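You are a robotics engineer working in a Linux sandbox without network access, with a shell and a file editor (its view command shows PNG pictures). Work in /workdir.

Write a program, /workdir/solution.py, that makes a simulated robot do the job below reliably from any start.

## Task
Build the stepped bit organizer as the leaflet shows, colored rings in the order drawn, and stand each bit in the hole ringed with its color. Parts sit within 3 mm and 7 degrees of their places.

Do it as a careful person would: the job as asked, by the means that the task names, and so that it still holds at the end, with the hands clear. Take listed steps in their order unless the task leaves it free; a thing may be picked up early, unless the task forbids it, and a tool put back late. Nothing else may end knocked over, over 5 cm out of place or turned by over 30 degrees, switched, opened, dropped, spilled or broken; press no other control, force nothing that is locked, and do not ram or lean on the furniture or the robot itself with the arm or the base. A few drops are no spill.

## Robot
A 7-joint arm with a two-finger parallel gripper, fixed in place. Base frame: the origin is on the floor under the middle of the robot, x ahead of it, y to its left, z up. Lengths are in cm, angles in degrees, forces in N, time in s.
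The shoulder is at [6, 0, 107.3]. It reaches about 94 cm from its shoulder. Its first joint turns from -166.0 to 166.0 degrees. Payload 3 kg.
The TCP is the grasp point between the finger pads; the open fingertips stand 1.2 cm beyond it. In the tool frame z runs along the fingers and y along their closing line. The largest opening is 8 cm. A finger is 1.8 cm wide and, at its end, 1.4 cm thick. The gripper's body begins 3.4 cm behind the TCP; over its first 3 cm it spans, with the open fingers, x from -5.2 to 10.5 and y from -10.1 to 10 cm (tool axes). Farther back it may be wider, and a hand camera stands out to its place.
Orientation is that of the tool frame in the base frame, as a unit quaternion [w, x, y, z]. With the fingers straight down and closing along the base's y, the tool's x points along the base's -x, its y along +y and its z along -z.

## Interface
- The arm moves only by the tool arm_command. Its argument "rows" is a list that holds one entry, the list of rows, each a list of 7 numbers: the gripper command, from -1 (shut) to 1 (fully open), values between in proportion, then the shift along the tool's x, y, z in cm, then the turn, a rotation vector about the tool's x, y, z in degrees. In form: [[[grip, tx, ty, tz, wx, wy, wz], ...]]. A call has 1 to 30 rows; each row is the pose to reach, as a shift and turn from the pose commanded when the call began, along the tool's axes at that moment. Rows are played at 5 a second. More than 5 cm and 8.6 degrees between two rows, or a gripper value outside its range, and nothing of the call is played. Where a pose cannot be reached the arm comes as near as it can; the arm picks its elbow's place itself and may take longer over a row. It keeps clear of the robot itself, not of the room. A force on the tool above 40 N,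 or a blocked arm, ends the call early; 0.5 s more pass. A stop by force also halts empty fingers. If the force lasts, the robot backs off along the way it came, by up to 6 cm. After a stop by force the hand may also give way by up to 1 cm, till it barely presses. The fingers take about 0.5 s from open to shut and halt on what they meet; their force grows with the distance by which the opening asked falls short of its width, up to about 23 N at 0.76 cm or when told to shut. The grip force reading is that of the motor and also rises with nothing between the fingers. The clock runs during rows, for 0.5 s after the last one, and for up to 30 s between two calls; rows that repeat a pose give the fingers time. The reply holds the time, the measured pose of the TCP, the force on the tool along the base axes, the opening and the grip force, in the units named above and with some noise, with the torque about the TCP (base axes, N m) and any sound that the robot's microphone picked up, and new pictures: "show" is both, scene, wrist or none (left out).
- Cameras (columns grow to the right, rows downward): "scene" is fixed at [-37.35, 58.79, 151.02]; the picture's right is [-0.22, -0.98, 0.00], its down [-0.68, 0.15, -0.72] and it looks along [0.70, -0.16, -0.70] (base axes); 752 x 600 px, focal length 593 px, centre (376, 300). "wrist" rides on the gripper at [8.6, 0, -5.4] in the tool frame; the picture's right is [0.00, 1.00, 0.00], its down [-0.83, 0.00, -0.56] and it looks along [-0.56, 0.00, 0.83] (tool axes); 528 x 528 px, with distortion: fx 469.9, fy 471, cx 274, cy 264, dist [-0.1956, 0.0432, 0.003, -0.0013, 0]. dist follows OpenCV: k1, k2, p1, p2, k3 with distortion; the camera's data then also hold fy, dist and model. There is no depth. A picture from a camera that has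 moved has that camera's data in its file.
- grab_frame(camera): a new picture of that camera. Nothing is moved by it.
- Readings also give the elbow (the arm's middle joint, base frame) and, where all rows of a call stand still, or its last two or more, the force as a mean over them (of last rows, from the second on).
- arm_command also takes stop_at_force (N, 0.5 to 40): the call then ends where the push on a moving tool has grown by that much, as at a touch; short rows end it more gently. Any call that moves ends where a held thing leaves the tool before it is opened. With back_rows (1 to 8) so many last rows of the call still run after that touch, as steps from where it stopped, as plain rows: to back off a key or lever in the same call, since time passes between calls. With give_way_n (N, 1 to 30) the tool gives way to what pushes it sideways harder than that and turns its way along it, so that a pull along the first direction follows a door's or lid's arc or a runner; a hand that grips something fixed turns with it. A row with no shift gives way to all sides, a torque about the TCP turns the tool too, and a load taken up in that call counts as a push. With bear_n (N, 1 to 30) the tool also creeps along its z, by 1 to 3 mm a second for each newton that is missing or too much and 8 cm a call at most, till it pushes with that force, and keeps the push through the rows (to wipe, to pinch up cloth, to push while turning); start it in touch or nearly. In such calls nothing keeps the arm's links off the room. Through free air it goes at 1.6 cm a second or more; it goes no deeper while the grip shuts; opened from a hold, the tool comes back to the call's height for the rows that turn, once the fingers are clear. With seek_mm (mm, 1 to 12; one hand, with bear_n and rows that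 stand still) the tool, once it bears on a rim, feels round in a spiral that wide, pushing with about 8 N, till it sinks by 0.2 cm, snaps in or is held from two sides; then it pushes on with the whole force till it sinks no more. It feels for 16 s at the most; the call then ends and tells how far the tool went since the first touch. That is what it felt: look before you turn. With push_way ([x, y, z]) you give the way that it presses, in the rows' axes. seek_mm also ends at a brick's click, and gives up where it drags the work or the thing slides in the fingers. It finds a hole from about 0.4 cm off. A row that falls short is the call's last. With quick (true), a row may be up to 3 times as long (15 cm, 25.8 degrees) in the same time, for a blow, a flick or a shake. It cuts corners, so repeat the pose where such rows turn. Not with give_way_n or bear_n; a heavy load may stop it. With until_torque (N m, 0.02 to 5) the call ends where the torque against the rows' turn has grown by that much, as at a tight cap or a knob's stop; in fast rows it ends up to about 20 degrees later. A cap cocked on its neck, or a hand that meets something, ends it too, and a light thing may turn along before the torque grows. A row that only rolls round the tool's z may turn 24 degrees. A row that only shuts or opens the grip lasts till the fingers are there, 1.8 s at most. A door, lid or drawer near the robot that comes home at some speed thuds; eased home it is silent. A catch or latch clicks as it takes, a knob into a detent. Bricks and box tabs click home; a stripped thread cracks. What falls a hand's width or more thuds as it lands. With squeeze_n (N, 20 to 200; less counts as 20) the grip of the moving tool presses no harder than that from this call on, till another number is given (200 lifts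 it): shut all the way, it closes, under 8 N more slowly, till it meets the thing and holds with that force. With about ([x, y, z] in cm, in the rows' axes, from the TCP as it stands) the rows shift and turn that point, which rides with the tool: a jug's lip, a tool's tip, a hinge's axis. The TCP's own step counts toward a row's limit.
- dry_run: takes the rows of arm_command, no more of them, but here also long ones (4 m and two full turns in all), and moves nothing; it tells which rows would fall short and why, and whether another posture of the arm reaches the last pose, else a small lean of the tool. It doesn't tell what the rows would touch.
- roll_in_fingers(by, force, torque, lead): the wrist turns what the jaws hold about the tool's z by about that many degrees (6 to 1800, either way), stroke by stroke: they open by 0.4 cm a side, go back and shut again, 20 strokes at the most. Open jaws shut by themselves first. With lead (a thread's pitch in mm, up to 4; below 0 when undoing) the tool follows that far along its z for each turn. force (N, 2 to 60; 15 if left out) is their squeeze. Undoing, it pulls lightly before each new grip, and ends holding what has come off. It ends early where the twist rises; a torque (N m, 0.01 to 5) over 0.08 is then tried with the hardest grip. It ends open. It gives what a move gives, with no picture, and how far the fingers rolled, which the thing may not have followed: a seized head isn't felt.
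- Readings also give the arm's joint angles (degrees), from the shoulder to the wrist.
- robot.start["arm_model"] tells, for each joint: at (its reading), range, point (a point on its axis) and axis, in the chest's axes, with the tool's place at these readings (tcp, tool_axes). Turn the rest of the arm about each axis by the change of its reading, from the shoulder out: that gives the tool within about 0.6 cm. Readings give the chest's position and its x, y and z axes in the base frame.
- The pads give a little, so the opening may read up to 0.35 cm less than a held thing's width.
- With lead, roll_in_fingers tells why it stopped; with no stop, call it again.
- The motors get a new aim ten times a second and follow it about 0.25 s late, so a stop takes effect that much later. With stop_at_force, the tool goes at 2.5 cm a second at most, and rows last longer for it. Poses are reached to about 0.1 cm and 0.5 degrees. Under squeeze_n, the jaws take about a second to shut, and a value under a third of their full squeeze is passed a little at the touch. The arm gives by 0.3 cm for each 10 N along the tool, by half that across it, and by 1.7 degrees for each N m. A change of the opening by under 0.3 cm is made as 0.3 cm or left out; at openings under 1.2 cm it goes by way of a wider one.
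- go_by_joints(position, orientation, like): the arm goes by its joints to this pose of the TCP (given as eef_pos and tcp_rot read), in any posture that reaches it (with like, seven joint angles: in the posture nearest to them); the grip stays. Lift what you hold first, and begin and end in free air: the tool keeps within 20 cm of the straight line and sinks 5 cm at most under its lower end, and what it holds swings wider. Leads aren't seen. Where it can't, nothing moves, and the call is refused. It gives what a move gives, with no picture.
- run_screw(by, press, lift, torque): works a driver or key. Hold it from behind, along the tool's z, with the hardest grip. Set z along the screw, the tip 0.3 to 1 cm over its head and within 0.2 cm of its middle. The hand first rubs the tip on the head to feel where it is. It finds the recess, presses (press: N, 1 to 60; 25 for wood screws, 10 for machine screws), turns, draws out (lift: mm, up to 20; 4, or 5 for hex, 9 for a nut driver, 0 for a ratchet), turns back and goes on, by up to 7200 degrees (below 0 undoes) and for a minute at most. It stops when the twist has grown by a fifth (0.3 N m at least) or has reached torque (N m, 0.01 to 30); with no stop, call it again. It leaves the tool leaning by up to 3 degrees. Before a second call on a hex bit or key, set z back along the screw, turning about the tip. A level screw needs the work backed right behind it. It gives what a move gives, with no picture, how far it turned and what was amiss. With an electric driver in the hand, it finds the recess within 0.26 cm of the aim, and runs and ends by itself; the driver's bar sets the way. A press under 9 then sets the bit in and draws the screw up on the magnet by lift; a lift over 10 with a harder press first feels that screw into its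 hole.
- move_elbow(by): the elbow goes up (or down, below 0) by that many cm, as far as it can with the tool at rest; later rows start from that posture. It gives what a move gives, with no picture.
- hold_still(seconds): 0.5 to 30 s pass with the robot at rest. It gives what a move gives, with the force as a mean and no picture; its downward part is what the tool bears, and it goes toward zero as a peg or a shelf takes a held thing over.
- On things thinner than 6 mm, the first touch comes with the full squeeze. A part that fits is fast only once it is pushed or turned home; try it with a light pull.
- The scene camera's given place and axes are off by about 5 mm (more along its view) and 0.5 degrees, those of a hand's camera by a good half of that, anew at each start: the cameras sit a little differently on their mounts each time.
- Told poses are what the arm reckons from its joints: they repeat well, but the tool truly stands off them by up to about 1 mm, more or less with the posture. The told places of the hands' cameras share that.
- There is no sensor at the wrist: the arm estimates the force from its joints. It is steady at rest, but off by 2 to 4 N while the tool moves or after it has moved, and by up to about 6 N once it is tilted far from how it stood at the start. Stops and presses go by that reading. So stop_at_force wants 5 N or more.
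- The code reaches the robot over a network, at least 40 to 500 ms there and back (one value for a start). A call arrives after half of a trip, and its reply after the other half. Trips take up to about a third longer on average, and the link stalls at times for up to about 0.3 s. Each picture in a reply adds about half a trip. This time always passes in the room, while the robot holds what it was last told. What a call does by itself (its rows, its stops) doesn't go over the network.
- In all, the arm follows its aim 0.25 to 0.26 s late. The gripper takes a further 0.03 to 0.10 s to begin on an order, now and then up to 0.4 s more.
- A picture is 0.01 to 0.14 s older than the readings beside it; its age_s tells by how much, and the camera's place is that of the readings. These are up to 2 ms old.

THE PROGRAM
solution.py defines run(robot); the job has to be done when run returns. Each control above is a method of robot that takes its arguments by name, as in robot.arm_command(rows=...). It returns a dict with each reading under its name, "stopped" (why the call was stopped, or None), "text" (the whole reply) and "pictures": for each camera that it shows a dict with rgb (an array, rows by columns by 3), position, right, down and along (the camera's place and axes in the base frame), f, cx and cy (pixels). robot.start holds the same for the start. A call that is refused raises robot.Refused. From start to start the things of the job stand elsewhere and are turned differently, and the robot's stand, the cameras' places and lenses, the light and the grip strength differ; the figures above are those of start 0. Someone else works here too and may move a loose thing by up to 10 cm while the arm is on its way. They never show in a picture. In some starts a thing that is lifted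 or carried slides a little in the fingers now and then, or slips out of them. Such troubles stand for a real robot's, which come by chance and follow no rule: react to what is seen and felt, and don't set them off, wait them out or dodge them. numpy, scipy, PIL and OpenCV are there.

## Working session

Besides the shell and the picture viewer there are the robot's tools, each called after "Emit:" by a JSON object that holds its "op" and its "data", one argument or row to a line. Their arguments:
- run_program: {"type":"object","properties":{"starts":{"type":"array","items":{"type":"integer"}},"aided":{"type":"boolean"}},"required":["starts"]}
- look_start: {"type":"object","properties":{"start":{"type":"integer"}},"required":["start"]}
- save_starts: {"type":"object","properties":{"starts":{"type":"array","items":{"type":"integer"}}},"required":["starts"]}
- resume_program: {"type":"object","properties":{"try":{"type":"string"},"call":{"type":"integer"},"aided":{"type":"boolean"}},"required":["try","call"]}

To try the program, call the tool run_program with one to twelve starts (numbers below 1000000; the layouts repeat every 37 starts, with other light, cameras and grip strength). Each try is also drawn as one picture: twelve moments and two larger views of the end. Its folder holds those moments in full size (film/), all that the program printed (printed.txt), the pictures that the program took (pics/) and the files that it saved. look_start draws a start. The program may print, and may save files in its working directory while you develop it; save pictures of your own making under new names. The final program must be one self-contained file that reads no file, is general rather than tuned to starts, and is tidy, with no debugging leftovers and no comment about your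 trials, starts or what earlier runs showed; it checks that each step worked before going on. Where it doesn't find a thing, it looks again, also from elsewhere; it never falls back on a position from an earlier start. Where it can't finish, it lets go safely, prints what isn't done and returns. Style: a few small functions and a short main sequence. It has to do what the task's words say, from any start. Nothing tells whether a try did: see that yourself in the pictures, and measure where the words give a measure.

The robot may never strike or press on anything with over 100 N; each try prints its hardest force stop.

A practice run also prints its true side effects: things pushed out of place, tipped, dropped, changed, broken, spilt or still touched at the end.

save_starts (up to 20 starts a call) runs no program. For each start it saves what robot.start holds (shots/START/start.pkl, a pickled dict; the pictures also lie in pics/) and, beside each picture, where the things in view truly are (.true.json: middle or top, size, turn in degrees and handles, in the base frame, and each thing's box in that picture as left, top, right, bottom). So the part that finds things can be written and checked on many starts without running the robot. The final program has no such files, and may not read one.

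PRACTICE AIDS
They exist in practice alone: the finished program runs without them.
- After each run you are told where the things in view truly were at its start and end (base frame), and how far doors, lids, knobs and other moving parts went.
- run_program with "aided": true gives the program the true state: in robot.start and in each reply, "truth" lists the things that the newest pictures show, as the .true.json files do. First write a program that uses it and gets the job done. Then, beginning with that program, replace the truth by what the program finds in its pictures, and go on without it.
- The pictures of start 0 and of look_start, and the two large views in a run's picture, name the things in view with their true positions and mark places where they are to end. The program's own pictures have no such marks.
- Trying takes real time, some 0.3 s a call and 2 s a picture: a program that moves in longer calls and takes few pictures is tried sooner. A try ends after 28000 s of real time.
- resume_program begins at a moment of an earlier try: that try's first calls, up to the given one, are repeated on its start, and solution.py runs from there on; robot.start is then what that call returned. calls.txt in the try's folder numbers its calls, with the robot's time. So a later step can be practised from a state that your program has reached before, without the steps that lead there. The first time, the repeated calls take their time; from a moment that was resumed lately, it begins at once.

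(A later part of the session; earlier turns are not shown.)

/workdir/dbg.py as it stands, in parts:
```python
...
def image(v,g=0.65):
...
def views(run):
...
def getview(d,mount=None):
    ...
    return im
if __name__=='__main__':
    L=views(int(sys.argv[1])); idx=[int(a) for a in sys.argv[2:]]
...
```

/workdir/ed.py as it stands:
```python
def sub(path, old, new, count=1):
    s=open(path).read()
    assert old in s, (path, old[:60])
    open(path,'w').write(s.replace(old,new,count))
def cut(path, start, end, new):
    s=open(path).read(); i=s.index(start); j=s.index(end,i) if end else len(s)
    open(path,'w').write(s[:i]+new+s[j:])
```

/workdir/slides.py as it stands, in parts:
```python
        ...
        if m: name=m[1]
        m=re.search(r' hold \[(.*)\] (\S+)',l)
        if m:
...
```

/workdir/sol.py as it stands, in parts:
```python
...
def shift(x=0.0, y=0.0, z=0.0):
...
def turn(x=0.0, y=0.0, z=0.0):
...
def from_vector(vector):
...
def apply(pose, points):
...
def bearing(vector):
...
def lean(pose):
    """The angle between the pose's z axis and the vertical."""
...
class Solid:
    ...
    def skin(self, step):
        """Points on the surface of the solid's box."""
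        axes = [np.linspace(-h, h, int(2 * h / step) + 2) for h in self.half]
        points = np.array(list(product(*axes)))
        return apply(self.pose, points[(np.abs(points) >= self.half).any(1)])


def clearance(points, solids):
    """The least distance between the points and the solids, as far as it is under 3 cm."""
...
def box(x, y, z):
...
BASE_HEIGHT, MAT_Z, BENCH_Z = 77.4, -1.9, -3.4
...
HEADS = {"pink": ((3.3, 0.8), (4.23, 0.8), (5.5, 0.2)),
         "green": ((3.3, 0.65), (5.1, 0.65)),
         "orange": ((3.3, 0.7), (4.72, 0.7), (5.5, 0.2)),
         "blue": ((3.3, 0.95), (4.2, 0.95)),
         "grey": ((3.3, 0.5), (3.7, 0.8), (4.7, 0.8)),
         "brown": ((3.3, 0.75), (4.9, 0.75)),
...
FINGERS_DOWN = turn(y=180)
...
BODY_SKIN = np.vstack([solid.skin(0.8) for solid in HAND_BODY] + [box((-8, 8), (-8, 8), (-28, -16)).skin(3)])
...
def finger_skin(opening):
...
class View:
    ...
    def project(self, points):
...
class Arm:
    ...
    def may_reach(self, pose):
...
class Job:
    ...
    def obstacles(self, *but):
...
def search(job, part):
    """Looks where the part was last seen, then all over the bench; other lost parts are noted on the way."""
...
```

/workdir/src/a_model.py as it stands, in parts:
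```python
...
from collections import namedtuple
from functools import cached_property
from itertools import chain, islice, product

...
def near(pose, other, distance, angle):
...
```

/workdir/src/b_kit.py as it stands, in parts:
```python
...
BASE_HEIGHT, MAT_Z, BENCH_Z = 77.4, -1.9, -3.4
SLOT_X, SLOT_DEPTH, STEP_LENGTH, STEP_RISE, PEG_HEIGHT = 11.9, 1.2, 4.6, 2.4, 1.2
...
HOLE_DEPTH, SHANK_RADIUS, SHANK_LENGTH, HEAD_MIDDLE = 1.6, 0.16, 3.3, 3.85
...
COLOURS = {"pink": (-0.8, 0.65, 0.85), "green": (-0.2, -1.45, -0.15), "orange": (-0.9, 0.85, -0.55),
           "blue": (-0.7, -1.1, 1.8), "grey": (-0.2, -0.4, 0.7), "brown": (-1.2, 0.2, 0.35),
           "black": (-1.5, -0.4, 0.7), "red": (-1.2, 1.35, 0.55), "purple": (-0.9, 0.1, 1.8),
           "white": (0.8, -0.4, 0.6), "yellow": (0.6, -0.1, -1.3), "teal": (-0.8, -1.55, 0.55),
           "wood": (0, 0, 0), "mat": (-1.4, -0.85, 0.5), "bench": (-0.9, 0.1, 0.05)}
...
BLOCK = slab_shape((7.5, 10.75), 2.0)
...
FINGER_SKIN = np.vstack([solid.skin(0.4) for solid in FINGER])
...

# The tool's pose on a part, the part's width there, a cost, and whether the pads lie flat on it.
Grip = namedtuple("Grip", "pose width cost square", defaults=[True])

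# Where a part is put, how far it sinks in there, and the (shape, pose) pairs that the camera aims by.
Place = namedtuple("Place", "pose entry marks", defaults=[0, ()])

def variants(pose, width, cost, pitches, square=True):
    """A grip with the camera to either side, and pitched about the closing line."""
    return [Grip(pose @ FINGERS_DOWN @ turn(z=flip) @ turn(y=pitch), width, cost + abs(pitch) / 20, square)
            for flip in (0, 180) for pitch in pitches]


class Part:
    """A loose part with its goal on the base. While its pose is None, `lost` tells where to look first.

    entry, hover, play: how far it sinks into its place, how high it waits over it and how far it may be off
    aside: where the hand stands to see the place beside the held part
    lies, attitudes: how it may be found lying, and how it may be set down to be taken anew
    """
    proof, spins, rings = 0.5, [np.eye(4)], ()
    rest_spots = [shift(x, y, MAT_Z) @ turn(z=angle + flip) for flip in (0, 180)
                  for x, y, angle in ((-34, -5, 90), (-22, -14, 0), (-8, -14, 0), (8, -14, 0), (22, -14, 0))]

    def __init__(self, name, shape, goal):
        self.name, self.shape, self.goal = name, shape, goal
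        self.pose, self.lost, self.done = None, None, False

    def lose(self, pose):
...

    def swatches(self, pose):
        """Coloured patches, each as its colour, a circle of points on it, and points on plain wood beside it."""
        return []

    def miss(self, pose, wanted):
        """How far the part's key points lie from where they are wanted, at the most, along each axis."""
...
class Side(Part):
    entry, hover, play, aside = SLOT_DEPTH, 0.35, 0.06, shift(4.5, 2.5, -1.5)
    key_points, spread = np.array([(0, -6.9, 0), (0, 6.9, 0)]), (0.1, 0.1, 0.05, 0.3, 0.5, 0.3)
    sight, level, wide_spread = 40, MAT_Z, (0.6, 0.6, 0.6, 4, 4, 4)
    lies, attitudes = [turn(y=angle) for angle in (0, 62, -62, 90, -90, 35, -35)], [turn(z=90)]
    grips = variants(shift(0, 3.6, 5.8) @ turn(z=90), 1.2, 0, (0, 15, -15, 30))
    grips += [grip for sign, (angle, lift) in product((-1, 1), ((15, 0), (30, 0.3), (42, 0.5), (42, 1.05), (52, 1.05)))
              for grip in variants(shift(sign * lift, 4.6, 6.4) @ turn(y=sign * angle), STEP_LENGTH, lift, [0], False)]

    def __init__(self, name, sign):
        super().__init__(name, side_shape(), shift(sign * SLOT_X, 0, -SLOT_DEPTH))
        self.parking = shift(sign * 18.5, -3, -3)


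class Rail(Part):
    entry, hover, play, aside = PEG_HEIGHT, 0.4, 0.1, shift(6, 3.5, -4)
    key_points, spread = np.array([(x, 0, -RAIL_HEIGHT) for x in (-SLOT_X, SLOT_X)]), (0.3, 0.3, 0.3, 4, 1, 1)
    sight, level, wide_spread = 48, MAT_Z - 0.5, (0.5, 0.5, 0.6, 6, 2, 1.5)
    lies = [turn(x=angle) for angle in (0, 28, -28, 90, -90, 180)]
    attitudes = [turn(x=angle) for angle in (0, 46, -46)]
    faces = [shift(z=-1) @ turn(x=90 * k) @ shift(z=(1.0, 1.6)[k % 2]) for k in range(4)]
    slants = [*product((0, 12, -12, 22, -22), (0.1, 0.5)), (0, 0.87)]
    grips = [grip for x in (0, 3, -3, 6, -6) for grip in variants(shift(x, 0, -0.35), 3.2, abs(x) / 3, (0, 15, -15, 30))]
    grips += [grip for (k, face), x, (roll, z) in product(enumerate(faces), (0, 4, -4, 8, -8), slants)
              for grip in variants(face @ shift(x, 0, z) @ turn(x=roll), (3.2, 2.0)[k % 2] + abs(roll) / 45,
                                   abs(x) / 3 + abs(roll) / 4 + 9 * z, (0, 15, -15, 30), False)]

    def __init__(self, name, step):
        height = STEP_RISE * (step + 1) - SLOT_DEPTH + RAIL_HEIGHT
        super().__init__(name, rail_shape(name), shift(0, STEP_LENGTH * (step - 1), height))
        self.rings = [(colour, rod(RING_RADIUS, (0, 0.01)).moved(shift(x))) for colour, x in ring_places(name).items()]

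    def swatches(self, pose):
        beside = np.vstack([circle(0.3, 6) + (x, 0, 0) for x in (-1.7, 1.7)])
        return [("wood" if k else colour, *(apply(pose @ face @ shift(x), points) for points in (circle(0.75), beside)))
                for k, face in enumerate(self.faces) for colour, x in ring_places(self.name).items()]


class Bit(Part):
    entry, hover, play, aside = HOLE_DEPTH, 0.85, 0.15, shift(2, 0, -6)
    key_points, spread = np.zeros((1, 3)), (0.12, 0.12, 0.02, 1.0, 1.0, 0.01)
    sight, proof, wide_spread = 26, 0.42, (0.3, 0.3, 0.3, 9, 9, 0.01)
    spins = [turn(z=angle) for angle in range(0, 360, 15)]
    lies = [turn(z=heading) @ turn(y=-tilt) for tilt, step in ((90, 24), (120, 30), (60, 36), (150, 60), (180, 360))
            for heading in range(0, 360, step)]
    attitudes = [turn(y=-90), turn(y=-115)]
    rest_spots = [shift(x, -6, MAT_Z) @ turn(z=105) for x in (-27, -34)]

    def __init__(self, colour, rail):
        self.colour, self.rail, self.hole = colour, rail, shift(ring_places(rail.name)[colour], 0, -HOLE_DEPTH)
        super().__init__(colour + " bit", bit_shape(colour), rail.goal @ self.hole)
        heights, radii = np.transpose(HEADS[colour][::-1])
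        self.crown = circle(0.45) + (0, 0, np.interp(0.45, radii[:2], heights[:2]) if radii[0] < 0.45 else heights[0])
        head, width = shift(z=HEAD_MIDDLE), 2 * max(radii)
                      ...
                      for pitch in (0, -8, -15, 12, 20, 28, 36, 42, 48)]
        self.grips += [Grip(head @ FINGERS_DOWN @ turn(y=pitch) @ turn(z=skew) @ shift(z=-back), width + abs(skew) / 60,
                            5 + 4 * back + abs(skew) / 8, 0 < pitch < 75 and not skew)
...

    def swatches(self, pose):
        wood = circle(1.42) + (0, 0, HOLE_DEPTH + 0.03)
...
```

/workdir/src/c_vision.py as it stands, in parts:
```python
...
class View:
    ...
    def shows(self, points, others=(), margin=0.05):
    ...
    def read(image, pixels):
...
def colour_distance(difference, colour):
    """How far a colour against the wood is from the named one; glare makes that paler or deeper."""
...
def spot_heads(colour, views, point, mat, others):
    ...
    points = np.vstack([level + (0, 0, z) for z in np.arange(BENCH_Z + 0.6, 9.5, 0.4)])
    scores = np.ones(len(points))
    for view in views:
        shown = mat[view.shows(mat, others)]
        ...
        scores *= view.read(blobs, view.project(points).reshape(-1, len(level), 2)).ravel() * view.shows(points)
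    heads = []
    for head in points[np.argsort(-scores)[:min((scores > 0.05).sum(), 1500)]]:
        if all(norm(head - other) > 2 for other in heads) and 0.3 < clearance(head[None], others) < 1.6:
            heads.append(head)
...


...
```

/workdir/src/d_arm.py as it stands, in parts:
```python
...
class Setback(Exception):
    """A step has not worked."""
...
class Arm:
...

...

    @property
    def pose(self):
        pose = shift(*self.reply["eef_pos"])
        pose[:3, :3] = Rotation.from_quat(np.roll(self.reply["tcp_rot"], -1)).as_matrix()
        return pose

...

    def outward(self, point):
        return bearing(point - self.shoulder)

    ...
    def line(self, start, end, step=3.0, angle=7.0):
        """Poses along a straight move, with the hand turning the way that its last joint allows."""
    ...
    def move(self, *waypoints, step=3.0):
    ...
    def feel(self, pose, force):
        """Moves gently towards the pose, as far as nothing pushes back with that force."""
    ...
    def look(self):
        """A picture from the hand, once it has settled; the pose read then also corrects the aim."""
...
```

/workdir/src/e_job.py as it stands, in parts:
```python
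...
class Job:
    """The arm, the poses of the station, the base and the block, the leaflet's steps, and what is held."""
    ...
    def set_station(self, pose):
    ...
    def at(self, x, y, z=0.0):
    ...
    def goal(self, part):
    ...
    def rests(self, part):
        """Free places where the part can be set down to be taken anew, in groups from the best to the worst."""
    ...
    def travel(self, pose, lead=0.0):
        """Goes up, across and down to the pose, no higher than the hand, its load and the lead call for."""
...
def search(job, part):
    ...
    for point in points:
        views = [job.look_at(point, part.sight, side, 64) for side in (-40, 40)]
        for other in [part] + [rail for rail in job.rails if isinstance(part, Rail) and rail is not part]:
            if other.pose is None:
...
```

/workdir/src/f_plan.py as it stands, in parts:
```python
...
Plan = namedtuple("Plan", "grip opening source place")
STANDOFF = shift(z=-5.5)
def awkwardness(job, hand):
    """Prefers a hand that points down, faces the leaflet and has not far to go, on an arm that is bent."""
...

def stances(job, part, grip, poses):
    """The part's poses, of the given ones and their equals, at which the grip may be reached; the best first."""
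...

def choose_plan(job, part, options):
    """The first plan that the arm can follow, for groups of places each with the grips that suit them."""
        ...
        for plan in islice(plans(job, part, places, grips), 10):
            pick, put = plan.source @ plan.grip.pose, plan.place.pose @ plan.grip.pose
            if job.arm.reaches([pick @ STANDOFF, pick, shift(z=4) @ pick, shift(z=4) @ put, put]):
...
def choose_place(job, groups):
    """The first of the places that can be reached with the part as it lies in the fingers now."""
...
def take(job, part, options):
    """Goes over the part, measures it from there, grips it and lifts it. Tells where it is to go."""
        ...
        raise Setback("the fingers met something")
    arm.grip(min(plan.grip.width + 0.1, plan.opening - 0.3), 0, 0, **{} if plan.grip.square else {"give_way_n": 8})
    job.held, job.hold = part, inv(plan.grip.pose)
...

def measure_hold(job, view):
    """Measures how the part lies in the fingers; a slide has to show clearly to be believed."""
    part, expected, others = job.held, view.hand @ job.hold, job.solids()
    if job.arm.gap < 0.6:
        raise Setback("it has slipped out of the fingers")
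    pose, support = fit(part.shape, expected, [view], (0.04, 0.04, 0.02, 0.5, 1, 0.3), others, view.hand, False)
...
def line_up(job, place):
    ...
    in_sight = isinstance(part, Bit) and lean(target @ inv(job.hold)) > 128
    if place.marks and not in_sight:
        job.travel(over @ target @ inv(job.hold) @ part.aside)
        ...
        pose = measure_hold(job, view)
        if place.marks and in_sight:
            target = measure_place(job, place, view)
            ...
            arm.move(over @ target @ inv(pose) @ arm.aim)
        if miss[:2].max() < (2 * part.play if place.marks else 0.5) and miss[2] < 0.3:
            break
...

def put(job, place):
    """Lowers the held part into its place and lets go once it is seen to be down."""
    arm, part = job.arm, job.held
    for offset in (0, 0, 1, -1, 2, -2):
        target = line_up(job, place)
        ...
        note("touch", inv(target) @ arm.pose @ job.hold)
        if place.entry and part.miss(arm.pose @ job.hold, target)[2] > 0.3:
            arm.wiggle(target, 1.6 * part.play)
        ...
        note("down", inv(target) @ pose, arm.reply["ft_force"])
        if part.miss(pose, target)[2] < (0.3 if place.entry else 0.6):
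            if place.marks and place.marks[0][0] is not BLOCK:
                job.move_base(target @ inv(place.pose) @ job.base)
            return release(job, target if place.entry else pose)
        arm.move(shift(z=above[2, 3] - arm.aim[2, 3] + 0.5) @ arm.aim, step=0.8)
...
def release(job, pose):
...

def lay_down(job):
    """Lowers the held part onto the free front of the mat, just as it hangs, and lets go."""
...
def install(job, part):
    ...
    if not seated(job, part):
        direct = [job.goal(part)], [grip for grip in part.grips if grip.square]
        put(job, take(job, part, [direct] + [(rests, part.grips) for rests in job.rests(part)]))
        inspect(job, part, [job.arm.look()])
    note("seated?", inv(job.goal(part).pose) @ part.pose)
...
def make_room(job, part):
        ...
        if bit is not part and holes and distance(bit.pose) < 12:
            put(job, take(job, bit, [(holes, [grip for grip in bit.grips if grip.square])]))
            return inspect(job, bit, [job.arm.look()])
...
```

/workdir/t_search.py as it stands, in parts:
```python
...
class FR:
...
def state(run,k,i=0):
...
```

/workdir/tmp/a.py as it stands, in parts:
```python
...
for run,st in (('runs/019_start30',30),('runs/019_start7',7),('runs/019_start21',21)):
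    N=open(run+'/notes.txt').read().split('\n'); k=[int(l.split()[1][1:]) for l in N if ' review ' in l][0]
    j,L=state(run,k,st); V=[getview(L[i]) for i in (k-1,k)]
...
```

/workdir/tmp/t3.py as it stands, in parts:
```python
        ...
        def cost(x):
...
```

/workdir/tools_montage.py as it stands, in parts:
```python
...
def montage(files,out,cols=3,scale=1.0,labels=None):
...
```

```bash
cd /workdir && cat > t_land.py <<'E'
from dbg import *
import re,ast
def cases(run):
    L=views(run); S=L[-1]['station']; out=[]; loc=None
    for l in open(run+'/notes.txt'):
        if ' locate ' in l: loc=l
        if ' CASE ' in l:
            k=int(l.split()[1][1:]); name=l.split()[3]; t=ast.literal_eval(l[l.index('['):])
            m=re.search(r'\[(.*)\]',loc); pose=None if not m else S@from_vector(np.array(m[1].split(),float))
            out.append((k,name,t[0] if t else None,pose,float(loc.split()[5])))
    return L,S,out
if __name__=='__main__':
  for run in sorted(glob.glob('runs/024_*')):
    L,S,C=cases(run)
    for k,name,t,pose,score in C:
        length=HEADS[name][-1][0]
        tr=apply(inv(S),t['centre']).round(1) if t else None
        err=None if pose is None or not t else round(norm(apply(pose,(0,0,length/2))-t['centre']),1)
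        print(run[-2:],k,name,tr,t and t['tilt'],'|',score,err,None if pose is None else (round(lean(pose)),round(bearing((inv(S)@pose)[:,2]))))
E
python t_land.py; grep -B6 -A3 "40 N" runs/024_start5/notes.txt | cut -c1-200
```

```text
12 47 white [-2.2 -0.8  7.9] 180 | 0.74 0.1 (180, 23)
12 52 yellow [17.5  6.1 -0.7] 90 | 0.64 0.2 (92, -138)
12 57 teal [18.4 -3.1 -2.4] 90 | 0.42 None None
12 62 brown [28.8  3.5  0.8] 90 | 0.75 0.2 (91, -141)
12 67 black [18.5 -7.7 -2.4] 79 | 0.42 None None
12 72 red [25.4 -1.   1.2] 91 | 0.72 0.2 (91, -166)
12 77 purple [17.  -4.6  0.4] 180 | 0.66 0.2 (180, 55)
12 82 pink [16.   2.9 -1.1] 90 | 0.42 None None
12 87 green [ 7.9 -7.1  0.6] 90 | 0.42 None None
12 92 orange [16.8  2.6 -0.9] 99 | 0.42 None None
12 97 blue [ 8.8 -6.9  1.3] 82 | 0.45 0.2 (85, -154)
12 102 grey [18.1 -9.3 -1.1] 90 | 0.53 0.2 (92, -154)
14 43 white [16.   2.5 -0.9] 90 | 0.55 0.4 (91, -120)
14 48 yellow [16.2  4.3 -0.7] 90 | 0.44 1.1 (87, -165)
14 53 teal [14.4  0.1 -1.3] 90 | 0.47 1.2 (126, -84)
14 58 brown [16.6  1.  -0.7] 102 | 0.42 None None
14 63 black [18.2 -3.8 -1.3] 90 | 0.49 0.1 (92, 135)
14 68 red [21.6 -1.9 -0.8] 91 | 0.54 0.1 (92, -113)
14 73 purple [16.4 -6.   0.4] 180 | 0.63 0.1 (179, 69)
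14 78 pink [16.5 -2.6 -1.1] 90 | 0.51 0.1 (93, -130)
14 83 green [18.8 -9.3 -1.3] 90 | 0.55 0.1 (89, -173)
14 88 orange [21.   4.2 -1.2] 91 | 0.46 0.1 (94, -74)
14 93 blue [10.3 -6.8  2.1] 10 | 0.45 3.4 (166, -96)
14 98 grey [18.8 -4.1 -1.1] 90 | 0.53 0.1 (94, 138)
17 43 white [21.4 -0.6  0.4] 180 | 0.67 0.2 (179, -174)
17 51 teal [19.5  3.3 -1.4] 84 | 0.42 None None
17 64 yellow [26.5  0.5  2.3] 180 | 0.58 0.1 (180, 77)
17 66 brown [33.3 -4.8  0.8] 90 | 0.57 0.1 (92, 102)
17 71 black [10.1 -7.   3.8] 90 | 0.59 0.1 (89, 122)
17 73 red [25.1 -1.1  1.2] 91 | 0.69 0.1 (92, 155)
17 78 purple [20.1 -2.7 -0.8] 90 | 0.49 0.1 (90, 109)
17 83 pink [15.6 -3.9 -1.1] 90 | 0.47 0.1 (90, 87)
17 88 green [18.8 -4.6 -1.3] 90 | 0.56 0.1 (90, -46)
17 93 orange [19.8  2.5 -1.3] 89 | 0.5 0.2 (87, -174)
17 98 blue [-63.  -33.1 -76.4] 92 | 0.42 None None
17 103 grey [17.8 -5.4 -1.3] 85 | 0.54 0.1 (86, 19)
19 43 white [8.1 1.8 4.5] 5 | 0.46 8.1 (64, -103)
19 48 yellow [32.8  4.9  1.3] 90 | 0.56 0.1 (89, 10)
19 53 teal [18.6 -0.1 -2.4] 90 | 0.42 None None
19 58 brown [ -33.  -341.   -76.7] 90 | 0.42 None None
19 63 black [20.  -2.1 -0.8] 116 | 0.44 15.1 (135, 49)
19 68 red [20.3 -0.1  0.3] 180 | 0.62 0.0 (179, 138)
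19 73 purple [19.1 -4.6  0.1] 151 | 0.54 0.1 (150, 179)
19 78 pink [16.7 -8.9 -1.1] 90 | 0.47 0.2 (89, 54)
19 83 green [ 21.8 -13.9  -1.3] 90 | 0.44 0.2 (90, 114)
19 88 orange [18.1  1.7 -1.2] 91 | 0.42 None None
19 93 blue [-0.9 -7.1  1. ] 92 | 0.47 0.1 (95, -15)
19 98 grey [17.3 -7.4 -0.5] 120 | 0.48 0.2 (121, 43)
t5 51 white [18.1  1.2 -0.9] 90 | 0.48 0.7 (97, 180)
t5 56 yellow [15.5  3.9 -0.2] 43 | 0.42 None None
t5 61 teal [18.7 -2.  -1.3] 90 | 0.53 0.2 (88, 177)
t5 66 brown [18.5  3.  -1.2] 90 | 0.42 None None
t5 71 black [19.9 -6.1 -1.5] 84 | 0.51 0.1 (86, -155)
t5 76 red [17.   0.7 -0.8] 91 | 0.42 None None
t5 81 purple [19.7  0.4  0.4] 180 | 0.52 0.1 (178, -122)
t5 86 pink [16.9 -0.4 -0.6] 114 | 0.57 0.2 (118, -132)
t5 91 green [22.5 -9.9  0.4] 135 | 0.59 0.1 (133, 179)
t5 96 orange [16.   0.8 -0.6] 108 | 0.54 0.5 (112, -115)
t5 101 blue [  0.  -18.9  -1.7] 62 | 0.48 0.2 (62, 131)
t5 106 grey [15.4 -5.5 -1.1] 91 | 0.48 0.2 (93, 56)
161s v28 hold [ 0.02  0.1   0.58 -0.02 -0.05 -0.03] 0.41 3.25
165s v29 hold [ 0.04  0.01 -0.11 -0.06 -0.23  0.09] 0.43 3.25
165s v29 line up [ 0.07 -0.02  0.16 -0.08 -0.03 -0.28] [0.07 0.08 0.17]
168s v29 touch [-0.04 -0.02  0.36 -0.02  0.13 -0.37]
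169s v30 hold [ 0.05  0.01 -0.29 -0.25  0.04  0.11] 0.43 3.18
169s v30 down [ 0.02  0.03  0.75 -0.33 -0.05 -0.4 ] [1.9, -1.3, 0.3]
172s v30 STOP stopped in row 7: the force on the tool passed its limit at 40 N (the readings are from after the stop); the commanded pose is now the measured one [0.9, -0.5, 1.3]
172s v30 SETBACK install four hole rail stopped in row 7: the force on the tool passed its limit at 40 N (the readings are from after the stop); the commanded pose is now the measured one [ -33.81   -
177s v32 hold [ -0.03  -0.22   0.12 -18.69  -0.36  -0.14] 0.96 3.18
177s v32 line up [  0.     0.11   0.07 -18.58   0.13   0.07] [0.   0.54 0.2 ]
180s v33 hold [ 0.01 -0.    0.01 -0.05 -0.31 -0.08] 0.96 3.18
```

```bash
cd /workdir && cat > t_room.py <<'E'
from t_search import *
j,L=state('runs/023_start19',20,19)
print([p.name for p in j.parts if p.pose is None])
for p in j.sides+j.rails: p.pose=j.base@p.goal; p.done=True
start={b.name:b.pose for b in j.bits}
skin=np.vstack([BODY_SKIN,finger_skin(3)])
for stage in (0,5,11):
    for i,b in enumerate(j.bits): b.pose=None if i==stage else j.base@b.goal if i<stage else start[b.name]
    ob=j.obstacles(); print('stage',stage,' rows y=6..-10, columns x=15..21: number of feasible headings of the closing line (of 12)')
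    for y in range(6,-11,-2):
        row=[]
        for x in (14.8,15.5,16.5,17.5,18.5,20,21.3):
            ok=set()
            for yaw,pitch,roll in product(range(0,360,15),(0,10,-10,20,-20,30,-30,45,-45),(0,10,-10)):
                if yaw%180 in ok: continue
                R=turn(z=yaw)@turn(y=pitch)@turn(x=roll)@FINGERS_DOWN
                low=apply(R,finger_skin(3))[:,2].min()
                h=j.station@shift(x,y,MAT_Z+0.2-low)@R
                if j.arm.may_reach(h) and clearance(apply(h,BODY_SKIN),ob)>0.35 and clearance(apply(h,finger_skin(3)),ob)>0.1: ok.add(yaw%180)
            row.append(''.join('#' if a%180 in ok else '.' for a in range(-90,90,15)))
        print(f'{y:3d}',' '.join(row))
E
time python t_room.py
```

```text
[]
stage 0  rows y=6..-10, columns x=15..21: number of feasible headings of the closing line (of 12)
  6 ............ ............ ............ .......###.. .....#.####. ....#####... ......#.....
  4 ............ ......#..... ....##..#... ....##.###.. ....##.###.. .....####... ......#.....
  2 ............ ......#..... ....####.... ....#####... ....#####... ....#####... ......#.....
  0 ............ ......#..... .....###.... .....###.... .....####... ....#####... ......#.....
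 -2 ............ ......#..... .....###.... .#..####.... ....####.... ....#####... ......#.....
 -4 ............ ......#..... ....####.... .#######.... .##.####.... ....#####... ......#.....
 -6 ............ .....##..... ....####.... .#######.... .#######.... ....#####... ......#.....
 -8 ...###...... ...####..... ..######.... ########.... ########.... ....####.... ......#.....
-10 ######...... #######..... ########.### ########.### ############ ....#####... ......#.....
stage 5  rows y=6..-10, columns x=15..21: number of feasible headings of the closing line (of 12)
  6 ............ ............ ............ .....#####.. .....######. ....#####... ......#.....
  4 ............ ......#..... ....##..#... ....######.. ....######.. .....####... ......#.....
  2 ............ ......#..... ....#####... ....#####... ....######.. ....#####... ......#.....
  0 ............ ......#..... ....#####... .....####... .....####... ....#####... ......#.....
 -2 ............ ......#..... .....###.... .#..####.... ....#####... ....#####... ......#.....
 -4 ............ ......#..... ....####.... ########.... ###.####.... ....#####... ......#.....
 -6 ............ .....##..... ....####.... ########.... ########.... ....#####... ......#.....
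 -8 ...###...... ...####..... ..######.... ########.... ########.... ....#####... ......#.....
-10 ######...... #######..... ########.### ############ ############ ....#####... ......#.....
stage 11  rows y=6..-10, columns x=15..21: number of feasible headings of the closing line (of 12)
  6 ............ ............ .....###.... ....#######. ....#######. ....#####... ......#.....
  4 ............ ......#..... ....#####... ....######.. ....######.. ....#####... ......#.....
  2 ............ ......#..... ....#####... ....######.. ...#######.. ....#####... ......#.....
  0 ............ ......#..... ....#####... ..#######... ..#######... ....#####... ......#.....
 -2 ............ ......#..... ....####.... .########... .########... ....#####... ......#.....
 -4 ............ ......#..... ....####.... #########... #########... ....#####... ......#.....
 -6 ............ .....##..... ....####.... #########..# #########..# ....#####... ......#.....
 -8 ...###...... ...####..... ..######.... #########.## #########.## ....#####... ......#.....
-10 ######.....# #######....# ########.### ############ ############ ....#####... ......#.....
real	9m40.071s
user	9m39.902s
sys	0m0.048s
```

```bash
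cd /workdir && cat > t_land2.py <<'E'
from t_land import *
ims=[];labels=[]
for run in sorted(glob.glob('runs/024_*')):
    L,S,C=cases(run)
    for k,name,t,pose,score in C:
        length=HEADS[name][-1][0]
        if t['centre'][2]<70: continue
        if pose is None or norm(apply(pose,(0,0,length/2))-t['centre'])>0.6:
            for i in (k-1,k):
                v=getview(L[i]); im=image(v); c=v.project(np.array(t['centre'])).astype(int); im=cv2.copyMakeBorder(im,200,200,200,200,0)
                c=np.clip(c,-100,600); ims.append(im[c[1]+130:c[1]+270,c[0]+130:c[0]+270]); labels.append(f'{run[-2:]} {name}')
montage(ims,'/workdir/tmp/m.png',10,1,labels=labels)
E
python t_land2.py
```

```text
(no output)
```

View /workdir/tmp/m.png

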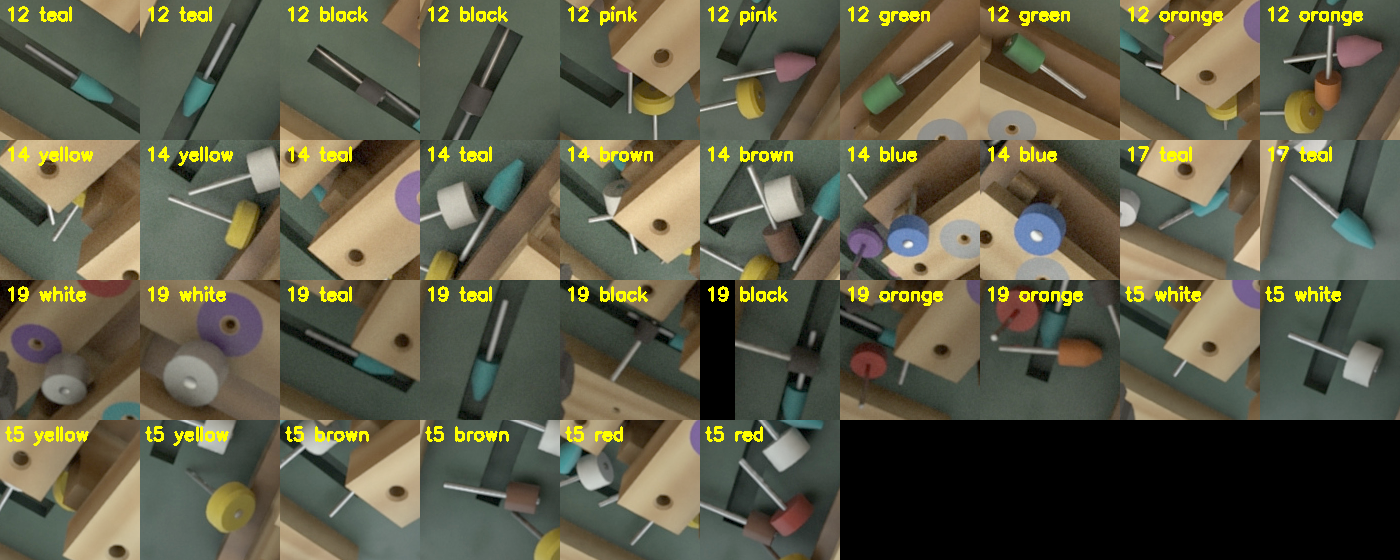

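```bash
cd /workdir && for f in runs/019*/notes.txt runs/02[034]*/notes.txt; do grep -A2 " take .*rail" $f | awk -v f=${f:5:12} '/ take /{t=$0; next} /GRIP/{g=1; next} / hold /{ if(g) {split(t,a,"]"); split(a[2],b," "); print f, "open",b[1],"cost",b[2], substr($0,index($0,"hold"))}; g=0}'; done
```

```text
020_start5/n open 4.87 cost 3.90 hold [-0.05  0.13  0.56 -0.05  0.06  0.26] 0.42 3.25
020_start7/n open 4.87 cost 3.90 hold [ -0.01   0.01   0.07 -12.99  -0.01  -0.12] 0.94 3.15
020_start8/n open 4.60 cost 1.00 hold [-0.06  0.   -0.04  0.09  0.31  0.24] 0.85 3.18
020_start9/n open 4.87 cost 10.92 hold [ 0.07 -0.1   0.15  3.83 -0.56 -2.33] 0.94 3.20
023_start6/n open 3.40 cost 0.90 hold [-0.   -0.03  0.    0.02 -0.13 -0.02] 0.86 1.95
024_start5/n open 4.87 cost 3.90 hold [ 0.02  0.1   0.58 -0.02 -0.05 -0.03] 0.41 3.25
```

```bash
cd /workdir && cp -r src tmp/src_v3 && python - <<'E'
from ed import *
K='src/b_kit.py'
cut(K,"# The tool's pose on a part, the part's width there","# Where a part is put",'''class Grip:
    """The tool's pose on a part, the part's width there and a cost. A makeshift grip only serves to move
    the part to the mat; it comes with the pose that it settles into as the pads turn the part."""

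    def __init__(self, pose, width, cost, settled=None):
        self.pose, self.width, self.cost = pose, width, cost
        self.is_makeshift, self.settled = settled is not None, pose if settled is None else settled


''')
cut(K,"def variants(","class Part:",'''def variants(pose, width, cost, pitches, settled=None):
    """A grip with the camera to either side, and pitched about the closing line."""
    hands = [(FINGERS_DOWN @ turn(z=flip) @ turn(y=pitch), abs(pitch) / 20) for flip in (0, 180) for pitch in pitches]
    return [Grip(pose @ hand, width, cost + more, None if settled is None else settled @ hand) for hand, more in hands]


''')
cut(K,"    grips += [grip for sign, (angle, lift)","    def __init__(self, name, sign)","\n")
sub(K,'''        self.parking = shift(sign * 18.5, -3, -3)
''','''        self.parking = shift(sign * 18.5, -3, -3)

    def makeshifts(self, station):
        """Grips across the top step of a side that lies flat."""
        for sign, (angle, lift) in product((-1, 1), ((15, 0), (30, 0.3), (42, 0.5), (42, 1.05), (52, 1.05))):
            pose = shift(sign * lift, 4.6, 6.4) @ turn(y=sign * angle)
            yield from variants(pose, STEP_LENGTH, lift, [0], pose)
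''')
cut(K,"    slants = [*product","    def __init__(self, name, step)",'''    pitches = (0, 15, -15, 30)
    grips = sum(map(lambda x: variants(shift(x, 0, -0.35), 3.2, abs(x) / 3, (0, 15, -15, 30)), (0, 3, -3, 6, -6)), [])

''')
sub(K,'''    pitches = (0, 15, -15, 30)
    grips = sum(map(lambda x: variants(shift(x, 0, -0.35), 3.2, abs(x) / 3, (0, 15, -15, 30)), (0, 3, -3, 6, -6)), [])
''','''    grips = [grip for x in (0, 3, -3, 6, -6)
             for grip in variants(shift(x, 0, -0.35), 3.2, abs(x) / 3, (0, 15, -15, 30))]
''')
sub(K,'''    def swatches(self, pose):
        beside =''','''    def makeshifts(self, station):
        """Grips on any face, also shallow and slanted ones."""
        slants = [*product((0, 12, -12, 22, -22), (0.1, 0.5)), (0, 0.87)]
        for (k, face), x, (roll, z) in product(enumerate(self.faces), (0, 4, -4, 8, -8), slants):
            pose, width = face @ shift(x, 0, z), (3.2, 2.0)[k % 2] + abs(roll) / 45
            yield from variants(pose @ turn(x=roll), width, abs(x) / 3 + abs(roll) / 4 + 9 * z, (0, 15, -15, 30), pose)

    def swatches(self, pose):
        beside =''')
cut(K,"    lies = [turn(z=heading) @ turn(y=-tilt)","    def __init__(self, colour, rail)",'''    lies = [turn(z=heading) @ turn(y=-tilt) for tilt, step in ((90, 24), (120, 30), (60, 36), (150, 60), (20, 60))
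            for heading in range(0, 360, step)] + [turn(y=180)]
    attitudes = [turn(y=-90), turn(y=-115), turn(y=180)]
    rest_spots = [shift(x, -6, MAT_Z) @ turn(z=angle) for x in (-27, -34) for angle in (105, 30)]

''')
cut(K,"        self.grips += [Grip(head @ FINGERS_DOWN @ turn(y=pitch) @ turn(z=skew)","    def swatches(self, pose):\n        wood",'''        self.grips += [Grip(head @ FINGERS_DOWN @ turn(y=pitch) @ shift(z=-back), width, 5 + 4 * back)
                       for pitch in (60, 66, 72) for back in (0.35, 0.6, 0.8, 0.95, 1.07)]

    def makeshifts(self, station):
        """Grips from above and all round on a fallen bit; the jaws straddle whatever of it lies between them."""
        head, skin = apply(self.pose, (0, 0, HEAD_MIDDLE)), apply(self.pose, self.shape.skin)
        for heading, pitch, aside, depth in product(bearing(station[:, 0]) + np.arange(0, 360, 15),
                                                    (0, 15, -15, 30, -30, 45), (0, 0.5, -0.5), (0.5, 0.3, 0.12)):
            hand = shift(*head) @ turn(z=heading) @ shift(aside) @ turn(y=pitch) @ FINGERS_DOWN
            hand[2, 3] += head[2] - depth - apply(hand, FINGER_SKIN)[:, 2].min()
            x, y, z = apply(inv(hand), skin).T
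            between = y[(np.abs(x) < 1.2) & (z < 1.5)]
            pose = inv(self.pose) @ hand @ shift(y=(between.min() + between.max()) / 2)
            skew = abs(np.sin(2 * np.arcsin(np.clip(pose[2, 1], -1, 1))))
            yield Grip(pose, np.ptp(between), 3 * skew + np.ptp(between) / 4 + 3 * abs(aside) - 6 * depth, pose)

''')
V='src/c_vision.py'
cut(V,"    scores = np.ones(len(points))\n","    heads = []",'''    scores = []
    for view in views:
        shown = mat[view.shows(mat, others)]
        wood = np.median(view.read(view.colours, view.project(shown)), axis=0) - COLOURS["mat"] if len(shown) else 0
        alike = np.exp(-(colour_distance(view.colours - wood, colour) / 0.5) ** 2).astype(np.float32)
        blobs = np.maximum(cv2.GaussianBlur(alike, (0, 0), 5) - cv2.GaussianBlur(alike, (0, 0), 18), 0)
        scores.append(view.read(blobs, view.project(points).reshape(-1, len(level), 2)).ravel() * view.shows(points))
    scores = sum(one * other for one, other in combinations(scores, 2))
''')
sub(V,"and 0.3 < clearance(head[None], others) < 1.6","and 0.1 < clearance(head[None], others) < 2.6")
sub('src/a_model.py',"from itertools import chain, islice, product","from itertools import combinations, islice, product")
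J='src/e_job.py'
sub(J,"for side in (-40, 40)]\n        for other in","for side in part.sides]\n        for other in")
sub(K,'''    proof, spins, rings = 0.5, [np.eye(4)], ()''','''    proof, sides, spins, rings = 0.5, (-40, 40), [np.eye(4)], ()''')
sub(K,'''    sight, proof, wide_spread = 26, 0.42, (0.3, 0.3, 0.3, 9, 9, 0.01)''','''    sight, sides, proof, wide_spread = 26, (-30, 20, 70), 0.42, (0.3, 0.3, 0.3, 9, 9, 0.01)''')
P='src/f_plan.py'
cut(P,"def stances(","def choose_plan(",'''def stances(job, hand_on_part, poses, spins):
    """The part's poses, of the given ones in all spins, at which the hand may be put on it; the best first."""
    found = []
    for (k, pose), spin in product(enumerate(poses), spins):
        hand = pose @ spin @ hand_on_part
        if hand[2, 2] < -0.3 and job.arm.may_reach(hand):
            found.append((awkwardness(job, hand), k, pose @ spin))
    return sorted(found, key=lambda entry: entry[0])


def free_opening(hand, openings, obstacles, own, margin):
    """The first of the openings with which the hand gets to that pose without a touch, if there is one."""
    way = [hand @ shift(z=-back) for back in (0, 1.5, 3.5, 5.5)]
    if all(clearance(apply(pose, BODY_SKIN), obstacles + own) > 0.35 for pose in way):
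        for opening in openings:
            if all(clearance(apply(pose, finger_skin(opening)), obstacles) > margin for pose in way):
                return opening


def berths(job, part, grip, places):
    """The places in which the part can be put with that grip, each in the part's best spin first."""
    obstacles = job.obstacles(part.shape)
    for _, k, pose in stances(job, grip.settled, [place.pose for place in places], part.spins):
        if free_opening(pose @ grip.settled, [grip.width + 0.7], obstacles, part.shape.at(pose), 0.1):
            yield places[k]._replace(pose=pose)


def plans(job, part, places, grips):
    """Ways to take the part and put it in one of the places, the cheapest first."""
    obstacles, ranked = job.obstacles(part.shape), []
    for grip in grips:
        if sources := stances(job, grip.pose, [part.pose], part.spins[:1] if grip.is_makeshift else part.spins):
            if targets := [(0,)] if grip.is_makeshift else stances(job, grip.pose, [places[0].pose], part.spins):
                ranked.append((grip.cost + sources[0][0] + targets[0][0], grip, sources))
    for spares, margin in (((1.4, 0.8), 0.14), ((0.8, 0.4, 0.2), 0.05)):
        for _, grip, sources in sorted(ranked, key=lambda entry: entry[0]):
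            for _, _, pose in sources:
                openings = np.add(grip.width, spares)
                if opening := free_opening(pose @ grip.pose, openings, obstacles, part.shape.at(pose), margin):
                    for place in islice(berths(job, part, grip, places), 1):
                        yield Plan(grip, opening, pose, place)
                    break


''')
sub(P,"[places[0].pose], part.spins):","[place.pose for place in places], part.spins):")
sub(P,"plan.source @ plan.grip.pose, plan.place.pose @ plan.grip.pose","plan.source @ plan.grip.pose, plan.place.pose @ plan.grip.settled")
cut(P,"    arm.grip(min(plan.grip.width + 0.1","def measure_hold(",'''    arm.grip(min(plan.grip.width + 0.1, plan.opening - 0.3), 0, 0, **{"give_way_n": 8} if plan.grip.is_makeshift else {})
    job.held, job.hold = part, inv(plan.grip.settled)
    arm.move(shift(z=3.2) @ arm.aim, step=0.8)
    if arm.is_empty:
        raise Setback("the fingers have missed it")
    if not plan.grip.is_makeshift:
        measure_hold(job, arm.look())
    if near(job.hold @ plan.grip.settled, np.eye(4), 0.3, 3):
        return plan.place
    return choose_place(job, [[plan.place], *job.rests(part)])


''')
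sub(P,"    if job.arm.gap < 0.6:\n        raise Setback(\"it has slipped","    if job.arm.is_empty:\n        raise Setback(\"it has slipped")
sub(P,"if place.marks and not in_sight:","if not in_sight:")
sub(P,"if place.marks and in_sight:","if in_sight:")
sub(P,"< (2 * part.play if place.marks else 0.5) and","< 2 * part.play and")
cut(P,"def put(job, place)","    for offset in",'''def insert(job, place):
    """Lowers the held part into its place and lets go once it is seen to be down."""
    arm, part = job.arm, job.held
''')
sub(P,"if place.entry and part.miss(arm.pose","if part.miss(arm.pose")
sub(P,'''< (0.3 if place.entry else 0.6):
            if place.marks and place.marks[0][0] is not BLOCK:''','''< 0.3:
            if place.marks[0][0] is not BLOCK:''')
sub(P,"release(job, target if place.entry else pose)","release(job, target)")
cut(P,"def lay_down(","# ----",'''def lay_down(job, depth):
    """Lowers the held part until it touches what is under it, and lets go."""
    job.arm.feel(shift(z=-depth) @ job.arm.aim, 6)
    release(job, job.arm.pose @ job.hold)


def put(job, place):
    if place.entry:
        return insert(job, place)
    job.travel(shift(z=2) @ place.pose @ inv(job.hold))
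    lay_down(job, 3.5)


def free_hand(job):
    """Backs the hand off after a setback; what it still holds goes to the best rest that can be managed."""
    arm, part = job.arm, job.held
    for passed_over in range(3):
        arm.look()
        if not job.held or arm.is_empty:
            break
        with suppress(Setback):
            arm.move(shift(z=2) @ arm.aim, step=0.8)
            return put(job, choose_place(job, job.rests(part)[passed_over:]))
    if job.held and not arm.is_empty:
        return lay_down(job, 25)
    if job.held:
        job.held = None
        part.lose(arm.pose @ job.hold)
    if clearance(apply(arm.aim, finger_skin(arm.gap)), job.obstacles()) < 1.5 or arm.aim[2, 3] < BASE_HEIGHT + 7:
        arm.move(arm.aim @ STANDOFF, step=1.5)


''')
sub('src/a_model.py',"from functools import","from contextlib import suppress\nfrom functools import")
sub(P,'''        direct = [job.goal(part)], [grip for grip in part.grips if grip.square]
        put(job, take(job, part, [direct] + [(rests, part.grips) for rests in job.rests(part)]))
''','''        makeshifts = list(part.makeshifts(job.station))
        options = [(places, part.grips if places[0].entry else part.grips + makeshifts)
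                   for places in [[job.goal(part)], *job.rests(part)] if places]
        put(job, take(job, part, options))
''')
sub(P,"[(holes, [grip for grip in bit.grips if grip.square])]","[(holes, bit.grips)]")
sub('src/d_arm.py','''    def outward(self, point):''','''    @property
    def is_empty(self):
        return self.gap < 0.1

    def outward(self, point):''')
E
./build.sh
cat > t_land3.py <<'E'
from t_land import *
from t_search import FR
from multiprocessing import Pool
def options(j,part):
    makeshifts = list(part.makeshifts(j.station))
    return [(places, part.grips if places[0].entry else part.grips + makeshifts) for places in [[j.goal(part)], *j.rests(part)] if places]
def one(a):
    run,i=a; L,S,C=cases(run); k,name,t,pose,score=C[i]
    length=HEADS[name][-1][0]
    if pose is None or norm(apply(pose,(0,0,length/2))-t['centre'])>0.6: return None
    j=Job(FR(int(run.split('start')[1]))); j.set_station(S)
    for p in j.parts: p.pose=L[k]['poses'][p.name]; p.done=p.pose is not None and norm((p.pose-j.base@p.goal)[:3,3])<0.5
    b=[b for b in j.bits if b.colour==name][0]; b.pose=pose; j.arm.aim=getview(L[k]).hand
    s=f"{run[-2:]} {name} {apply(inv(S),t['centre']).round(1)} {round(lean(pose))},{round(bearing((inv(S)@pose)[:,2]))}"
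    for _ in range(4):
        t0=time.time()
        try: p=choose_plan(j,b,options(j,b))
        except Setback: return s+f' BLOCKED {time.time()-t0:.0f}s'
        g=p.grip; h=inv(S)@p.source@g.pose
        s+=f" | {'M' if g.is_makeshift else 'F'} c{g.cost:.1f} o{p.opening:.1f}/{g.width:.1f} tilt{180-lean(h):.0f} ->{(inv(S)@p.place.pose)[0,3]:.0f},{lean(p.place.pose):.0f} {time.time()-t0:.0f}s"
        if norm((p.place.pose-j.goal(b).pose)[:3,3])<0.1: return s
        b.pose=p.place.pose if lean(p.place.pose)<100 or lean(p.place.pose)>170 else shift(*p.place.pose[:2,3],0)@shift(z=BASE_HEIGHT+MAT_Z+max(r for z,r in HEADS[name]))@turn(z=bearing(p.place.pose[:,2]))@turn(y=90)
    return s+' LOOP'
if __name__=='__main__':
    with Pool() as P:
        for s in P.imap(one,[(r,i) for r in sorted(glob.glob('runs/024_*')) for i in range(12)]):
            if s: print(s)
E
nproc; OMP_NUM_THREADS=1 timeout 560 python t_land3.py
```

```text
2
12 white [-2.2 -0.8  7.9] 180,23 | M c-2.3 o4.2/2.8 tilt15 ->-32,115 76s | F c7.4 o3.4/2.0 tilt18 ->-6,0 0s
12 yellow [17.5  6.1 -0.7] 92,-138 | M c1.6 o3.9/2.5 tilt30 ->-28,90 11s | F c7.4 o3.8/2.4 tilt30 ->0,0 1s
12 brown [28.8  3.5  0.8] 91,-141 | M c-1.1 o6.4/5.0 tilt0 ->-25,90 10s | F c8.8 o2.9/1.5 tilt18 ->-8,0 1s
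12 red [25.4 -1.   1.2] 91,-166 | M c-2.3 o3.7/2.3 tilt0 ->-28,90 7s | F c7.4 o3.6/2.2 tilt24 ->3,0 1s
12 purple [17.  -4.6  0.4] 180,55 | M c-2.2 o4.4/3.0 tilt15 ->-32,115 37s | F c7.4 o3.6/2.2 tilt18 ->8,0 0s
12 blue [ 8.8 -6.9  1.3] 85,-154 | M c0.3 o5.1/3.7 tilt15 ->-25,90 11s | F c8.2 o3.3/1.9 tilt30 ->4,0 1s
12 grey [18.1 -9.3 -1.1] 92,-154 | M c-1.4 o5.6/4.8 tilt15 ->-25,90 8s | F c8.2 o3.0/1.6 tilt18 ->9,0 1s
14 white [16.   2.5 -0.9] 91,-120 | M c0.3 o4.3/2.9 tilt15 ->-28,90 8s | F c7.4 o3.4/2.0 tilt18 ->-6,0 0s
14 black [18.2 -3.8 -1.3] 92,135 | M c1.5 o4.2/2.8 tilt15 ->-25,90 3s | F c9.3 o2.7/1.3 tilt18 ->-3,0 1s
14 red [21.6 -1.9 -0.8] 92,-113 | M c0.1 o5.3/3.9 tilt0 ->-25,90 7s | F c7.4 o3.6/2.2 tilt18 ->3,0 0s
14 purple [16.4 -6.   0.4] 179,69 | M c1.6 o4.4/3.0 tilt30 ->-32,115 49s | F c7.4 o3.6/2.2 tilt18 ->8,0 0s
14 pink [16.5 -2.6 -1.1] 93,-130 | M c0.7 o4.3/2.9 tilt0 ->-28,90 8s | F c8.2 o3.0/1.6 tilt18 ->-9,0 1s
14 green [18.8 -9.3 -1.3] 89,-173 | M c-0.6 o2.9/1.5 tilt0 ->-25,90 6s | F c9.3 o2.7/1.3 tilt18 ->-4,0 1s
14 orange [21.   4.2 -1.2] 94,-74 | M c1.2 o6.8/5.4 tilt0 ->-28,90 6s | F c8.8 o2.8/1.4 tilt18 ->-0,0 1s
14 grey [18.8 -4.1 -1.1] 94,138 | M c-2.3 o3.0/1.6 tilt15 ->-25,90 0s | F c8.2 o3.0/1.6 tilt18 ->9,0 1s
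17 white [21.4 -0.6  0.4] 179,-174 | M c-1.1 o4.2/2.8 tilt0 ->-27,180 39s | M c-2.3 o4.2/2.8 tilt15 ->-32,115 73s | F c7.4 o3.4/2.0 tilt18 ->-6,0 0s
17 yellow [26.5  0.5  2.3] 180,77 | M c-1.2 o3.8/2.4 tilt15 ->-32,115 44s | F c7.4 o3.8/2.4 tilt24 ->0,0 0s
17 brown [33.3 -4.8  0.8] 92,102 | M c-2.3 o3.0/1.6 tilt0 ->-25,90 0s | F c8.8 o2.9/1.5 tilt18 ->-8,0 1s
17 black [10.1 -7.   3.8] 89,122 | M c-2.4 o2.8/1.4 tilt0 ->-25,90 0s | F c9.3 o2.7/1.3 tilt18 ->-3,0 1s
17 red [25.1 -1.1  1.2] 92,155 | M c-1.9 o3.7/2.3 tilt0 ->-25,90 4s | F c7.4 o3.6/2.2 tilt18 ->3,0 0s
17 purple [20.1 -2.7 -0.8] 90,109 | M c-1.4 o6.0/4.6 tilt0 ->-25,90 0s | F c7.4 o3.6/2.2 tilt18 ->8,0 0s
17 pink [15.6 -3.9 -1.1] 90,87 | M c-1.3 o6.9/5.5 tilt15 ->-28,90 0s | F c8.2 o3.0/1.6 tilt18 ->-9,0 1s
17 green [18.8 -4.6 -1.3] 90,-46 | F c9.3 o2.1/1.3 tilt18 ->-4,0 3s
17 orange [19.8  2.5 -1.3] 87,-174 | M c-2.0 o2.9/1.5 tilt15 ->-25,90 6s | F c8.8 o2.8/1.4 tilt18 ->0,0 1s
17 grey [17.8 -5.4 -1.3] 86,19 | F c8.2 o3.0/1.6 tilt20 ->9,0 1s
19 yellow [32.8  4.9  1.3] 89,10 | M c-1.9 o3.9/2.5 tilt15 ->-25,90 1s | F c7.4 o3.8/2.4 tilt30 ->0,0 0s
19 red [20.3 -0.1  0.3] 179,138 | M c0.1 o4.4/3.0 tilt15 ->-28,115 33s | F c7.4 o3.6/2.2 tilt24 ->3,0 1s
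19 purple [19.1 -4.6  0.1] 150,179 | M c-1.1 o4.0/2.6 tilt0 ->-28,115 37s | F c7.4 o3.6/2.2 tilt24 ->8,0 1s
19 pink [16.7 -8.9 -1.1] 89,54 | M c-1.0 o6.9/5.5 tilt0 ->-28,90 6s | F c8.2 o3.0/1.6 tilt18 ->-9,0 1s
19 green [ 21.8 -13.9  -1.3] 90,114 | M c-1.1 o6.6/5.2 tilt0 ->-25,90 0s | F c9.3 o2.7/1.3 tilt18 ->-4,0 1s
19 blue [-0.9 -7.1  1. ] 95,-15 | M c1.2 o5.8/4.4 tilt30 ->-28,90 11s | F c8.2 o3.3/1.9 tilt30 ->4,0 1s
19 grey [17.3 -7.4 -0.5] 121,43 | M c-1.4 o3.3/1.9 tilt30 ->-25,90 1s | F c8.2 o3.0/1.6 tilt18 ->9,0 1s
t5 teal [18.7 -2.  -1.3] 88,177 | M c-2.4 o2.8/1.4 tilt15 ->-28,90 6s | F c9.3 o2.7/1.3 tilt24 ->6,0 1s
t5 black [19.9 -6.1 -1.5] 86,-155 | M c-0.4 o2.9/1.5 tilt0 ->-28,90 7s | F c9.3 o2.7/1.3 tilt24 ->-3,0 1s
t5 purple [19.7  0.4  0.4] 178,-122 | M c-0.7 o4.1/2.7 tilt15 ->-32,115 33s | F c7.4 o3.6/2.2 tilt18 ->8,0 0s
t5 pink [16.9 -0.4 -0.6] 118,-132 | M c2.3 o3.5/2.1 tilt15 ->-28,90 10s | F c8.2 o3.0/1.6 tilt18 ->-9,0 1s
t5 green [22.5 -9.9  0.4] 133,179 | M c-1.1 o2.7/1.3 tilt15 ->-25,90 4s | F c9.3 o2.7/1.3 tilt18 ->-4,0 1s
t5 orange [16.   0.8 -0.6] 112,-115 | M c1.0 o6.3/4.9 tilt30 ->-28,115 33s | F c8.8 o2.8/1.4 tilt18 ->-0,0 1s
t5 blue [  0.  -18.9  -1.7] 62,131 | M c-2.1 o3.4/2.0 tilt15 ->-25,90 7s | F c8.2 o3.3/1.9 tilt30 ->4,0 1s
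t5 grey [15.4 -5.5 -1.1] 93,56 | M c0.1 o6.2/4.8 tilt15 ->-28,90 5s | F c8.2 o3.0/1.6 tilt18 ->9,0 1s
```

```bash
cd /workdir && python - <<'E'
from ed import *
sub('src/a_model.py','''        """Points on the surface of the solid's box."""
        axes = [np.linspace(-h, h, int(2 * h / step) + 2) for h in self.half]
        points = np.array(list(product(*axes)))
        return apply(self.pose, points[(np.abs(points) >= self.half).any(1)])
''','''        """Points on the solid's surface."""
        points = np.array(list(product(*(np.linspace(-h, h, int(2 * h / step) + 2) for h in self.half))))
        points = points[(np.abs(points) >= self.half).any(1)]
        if self.is_round:
            points[:, :2] /= np.maximum(norm(points[:, :2], axis=1, keepdims=True) / self.half[0], 1)
        return apply(self.pose, points)
''')
E
./build.sh; sed -e 's/"MODE"/"recover"/' -e 's/COUNT/4/' sab.py | cat sol.py - > solution.py; python -c "import solution"
```

```text
(no output)
```

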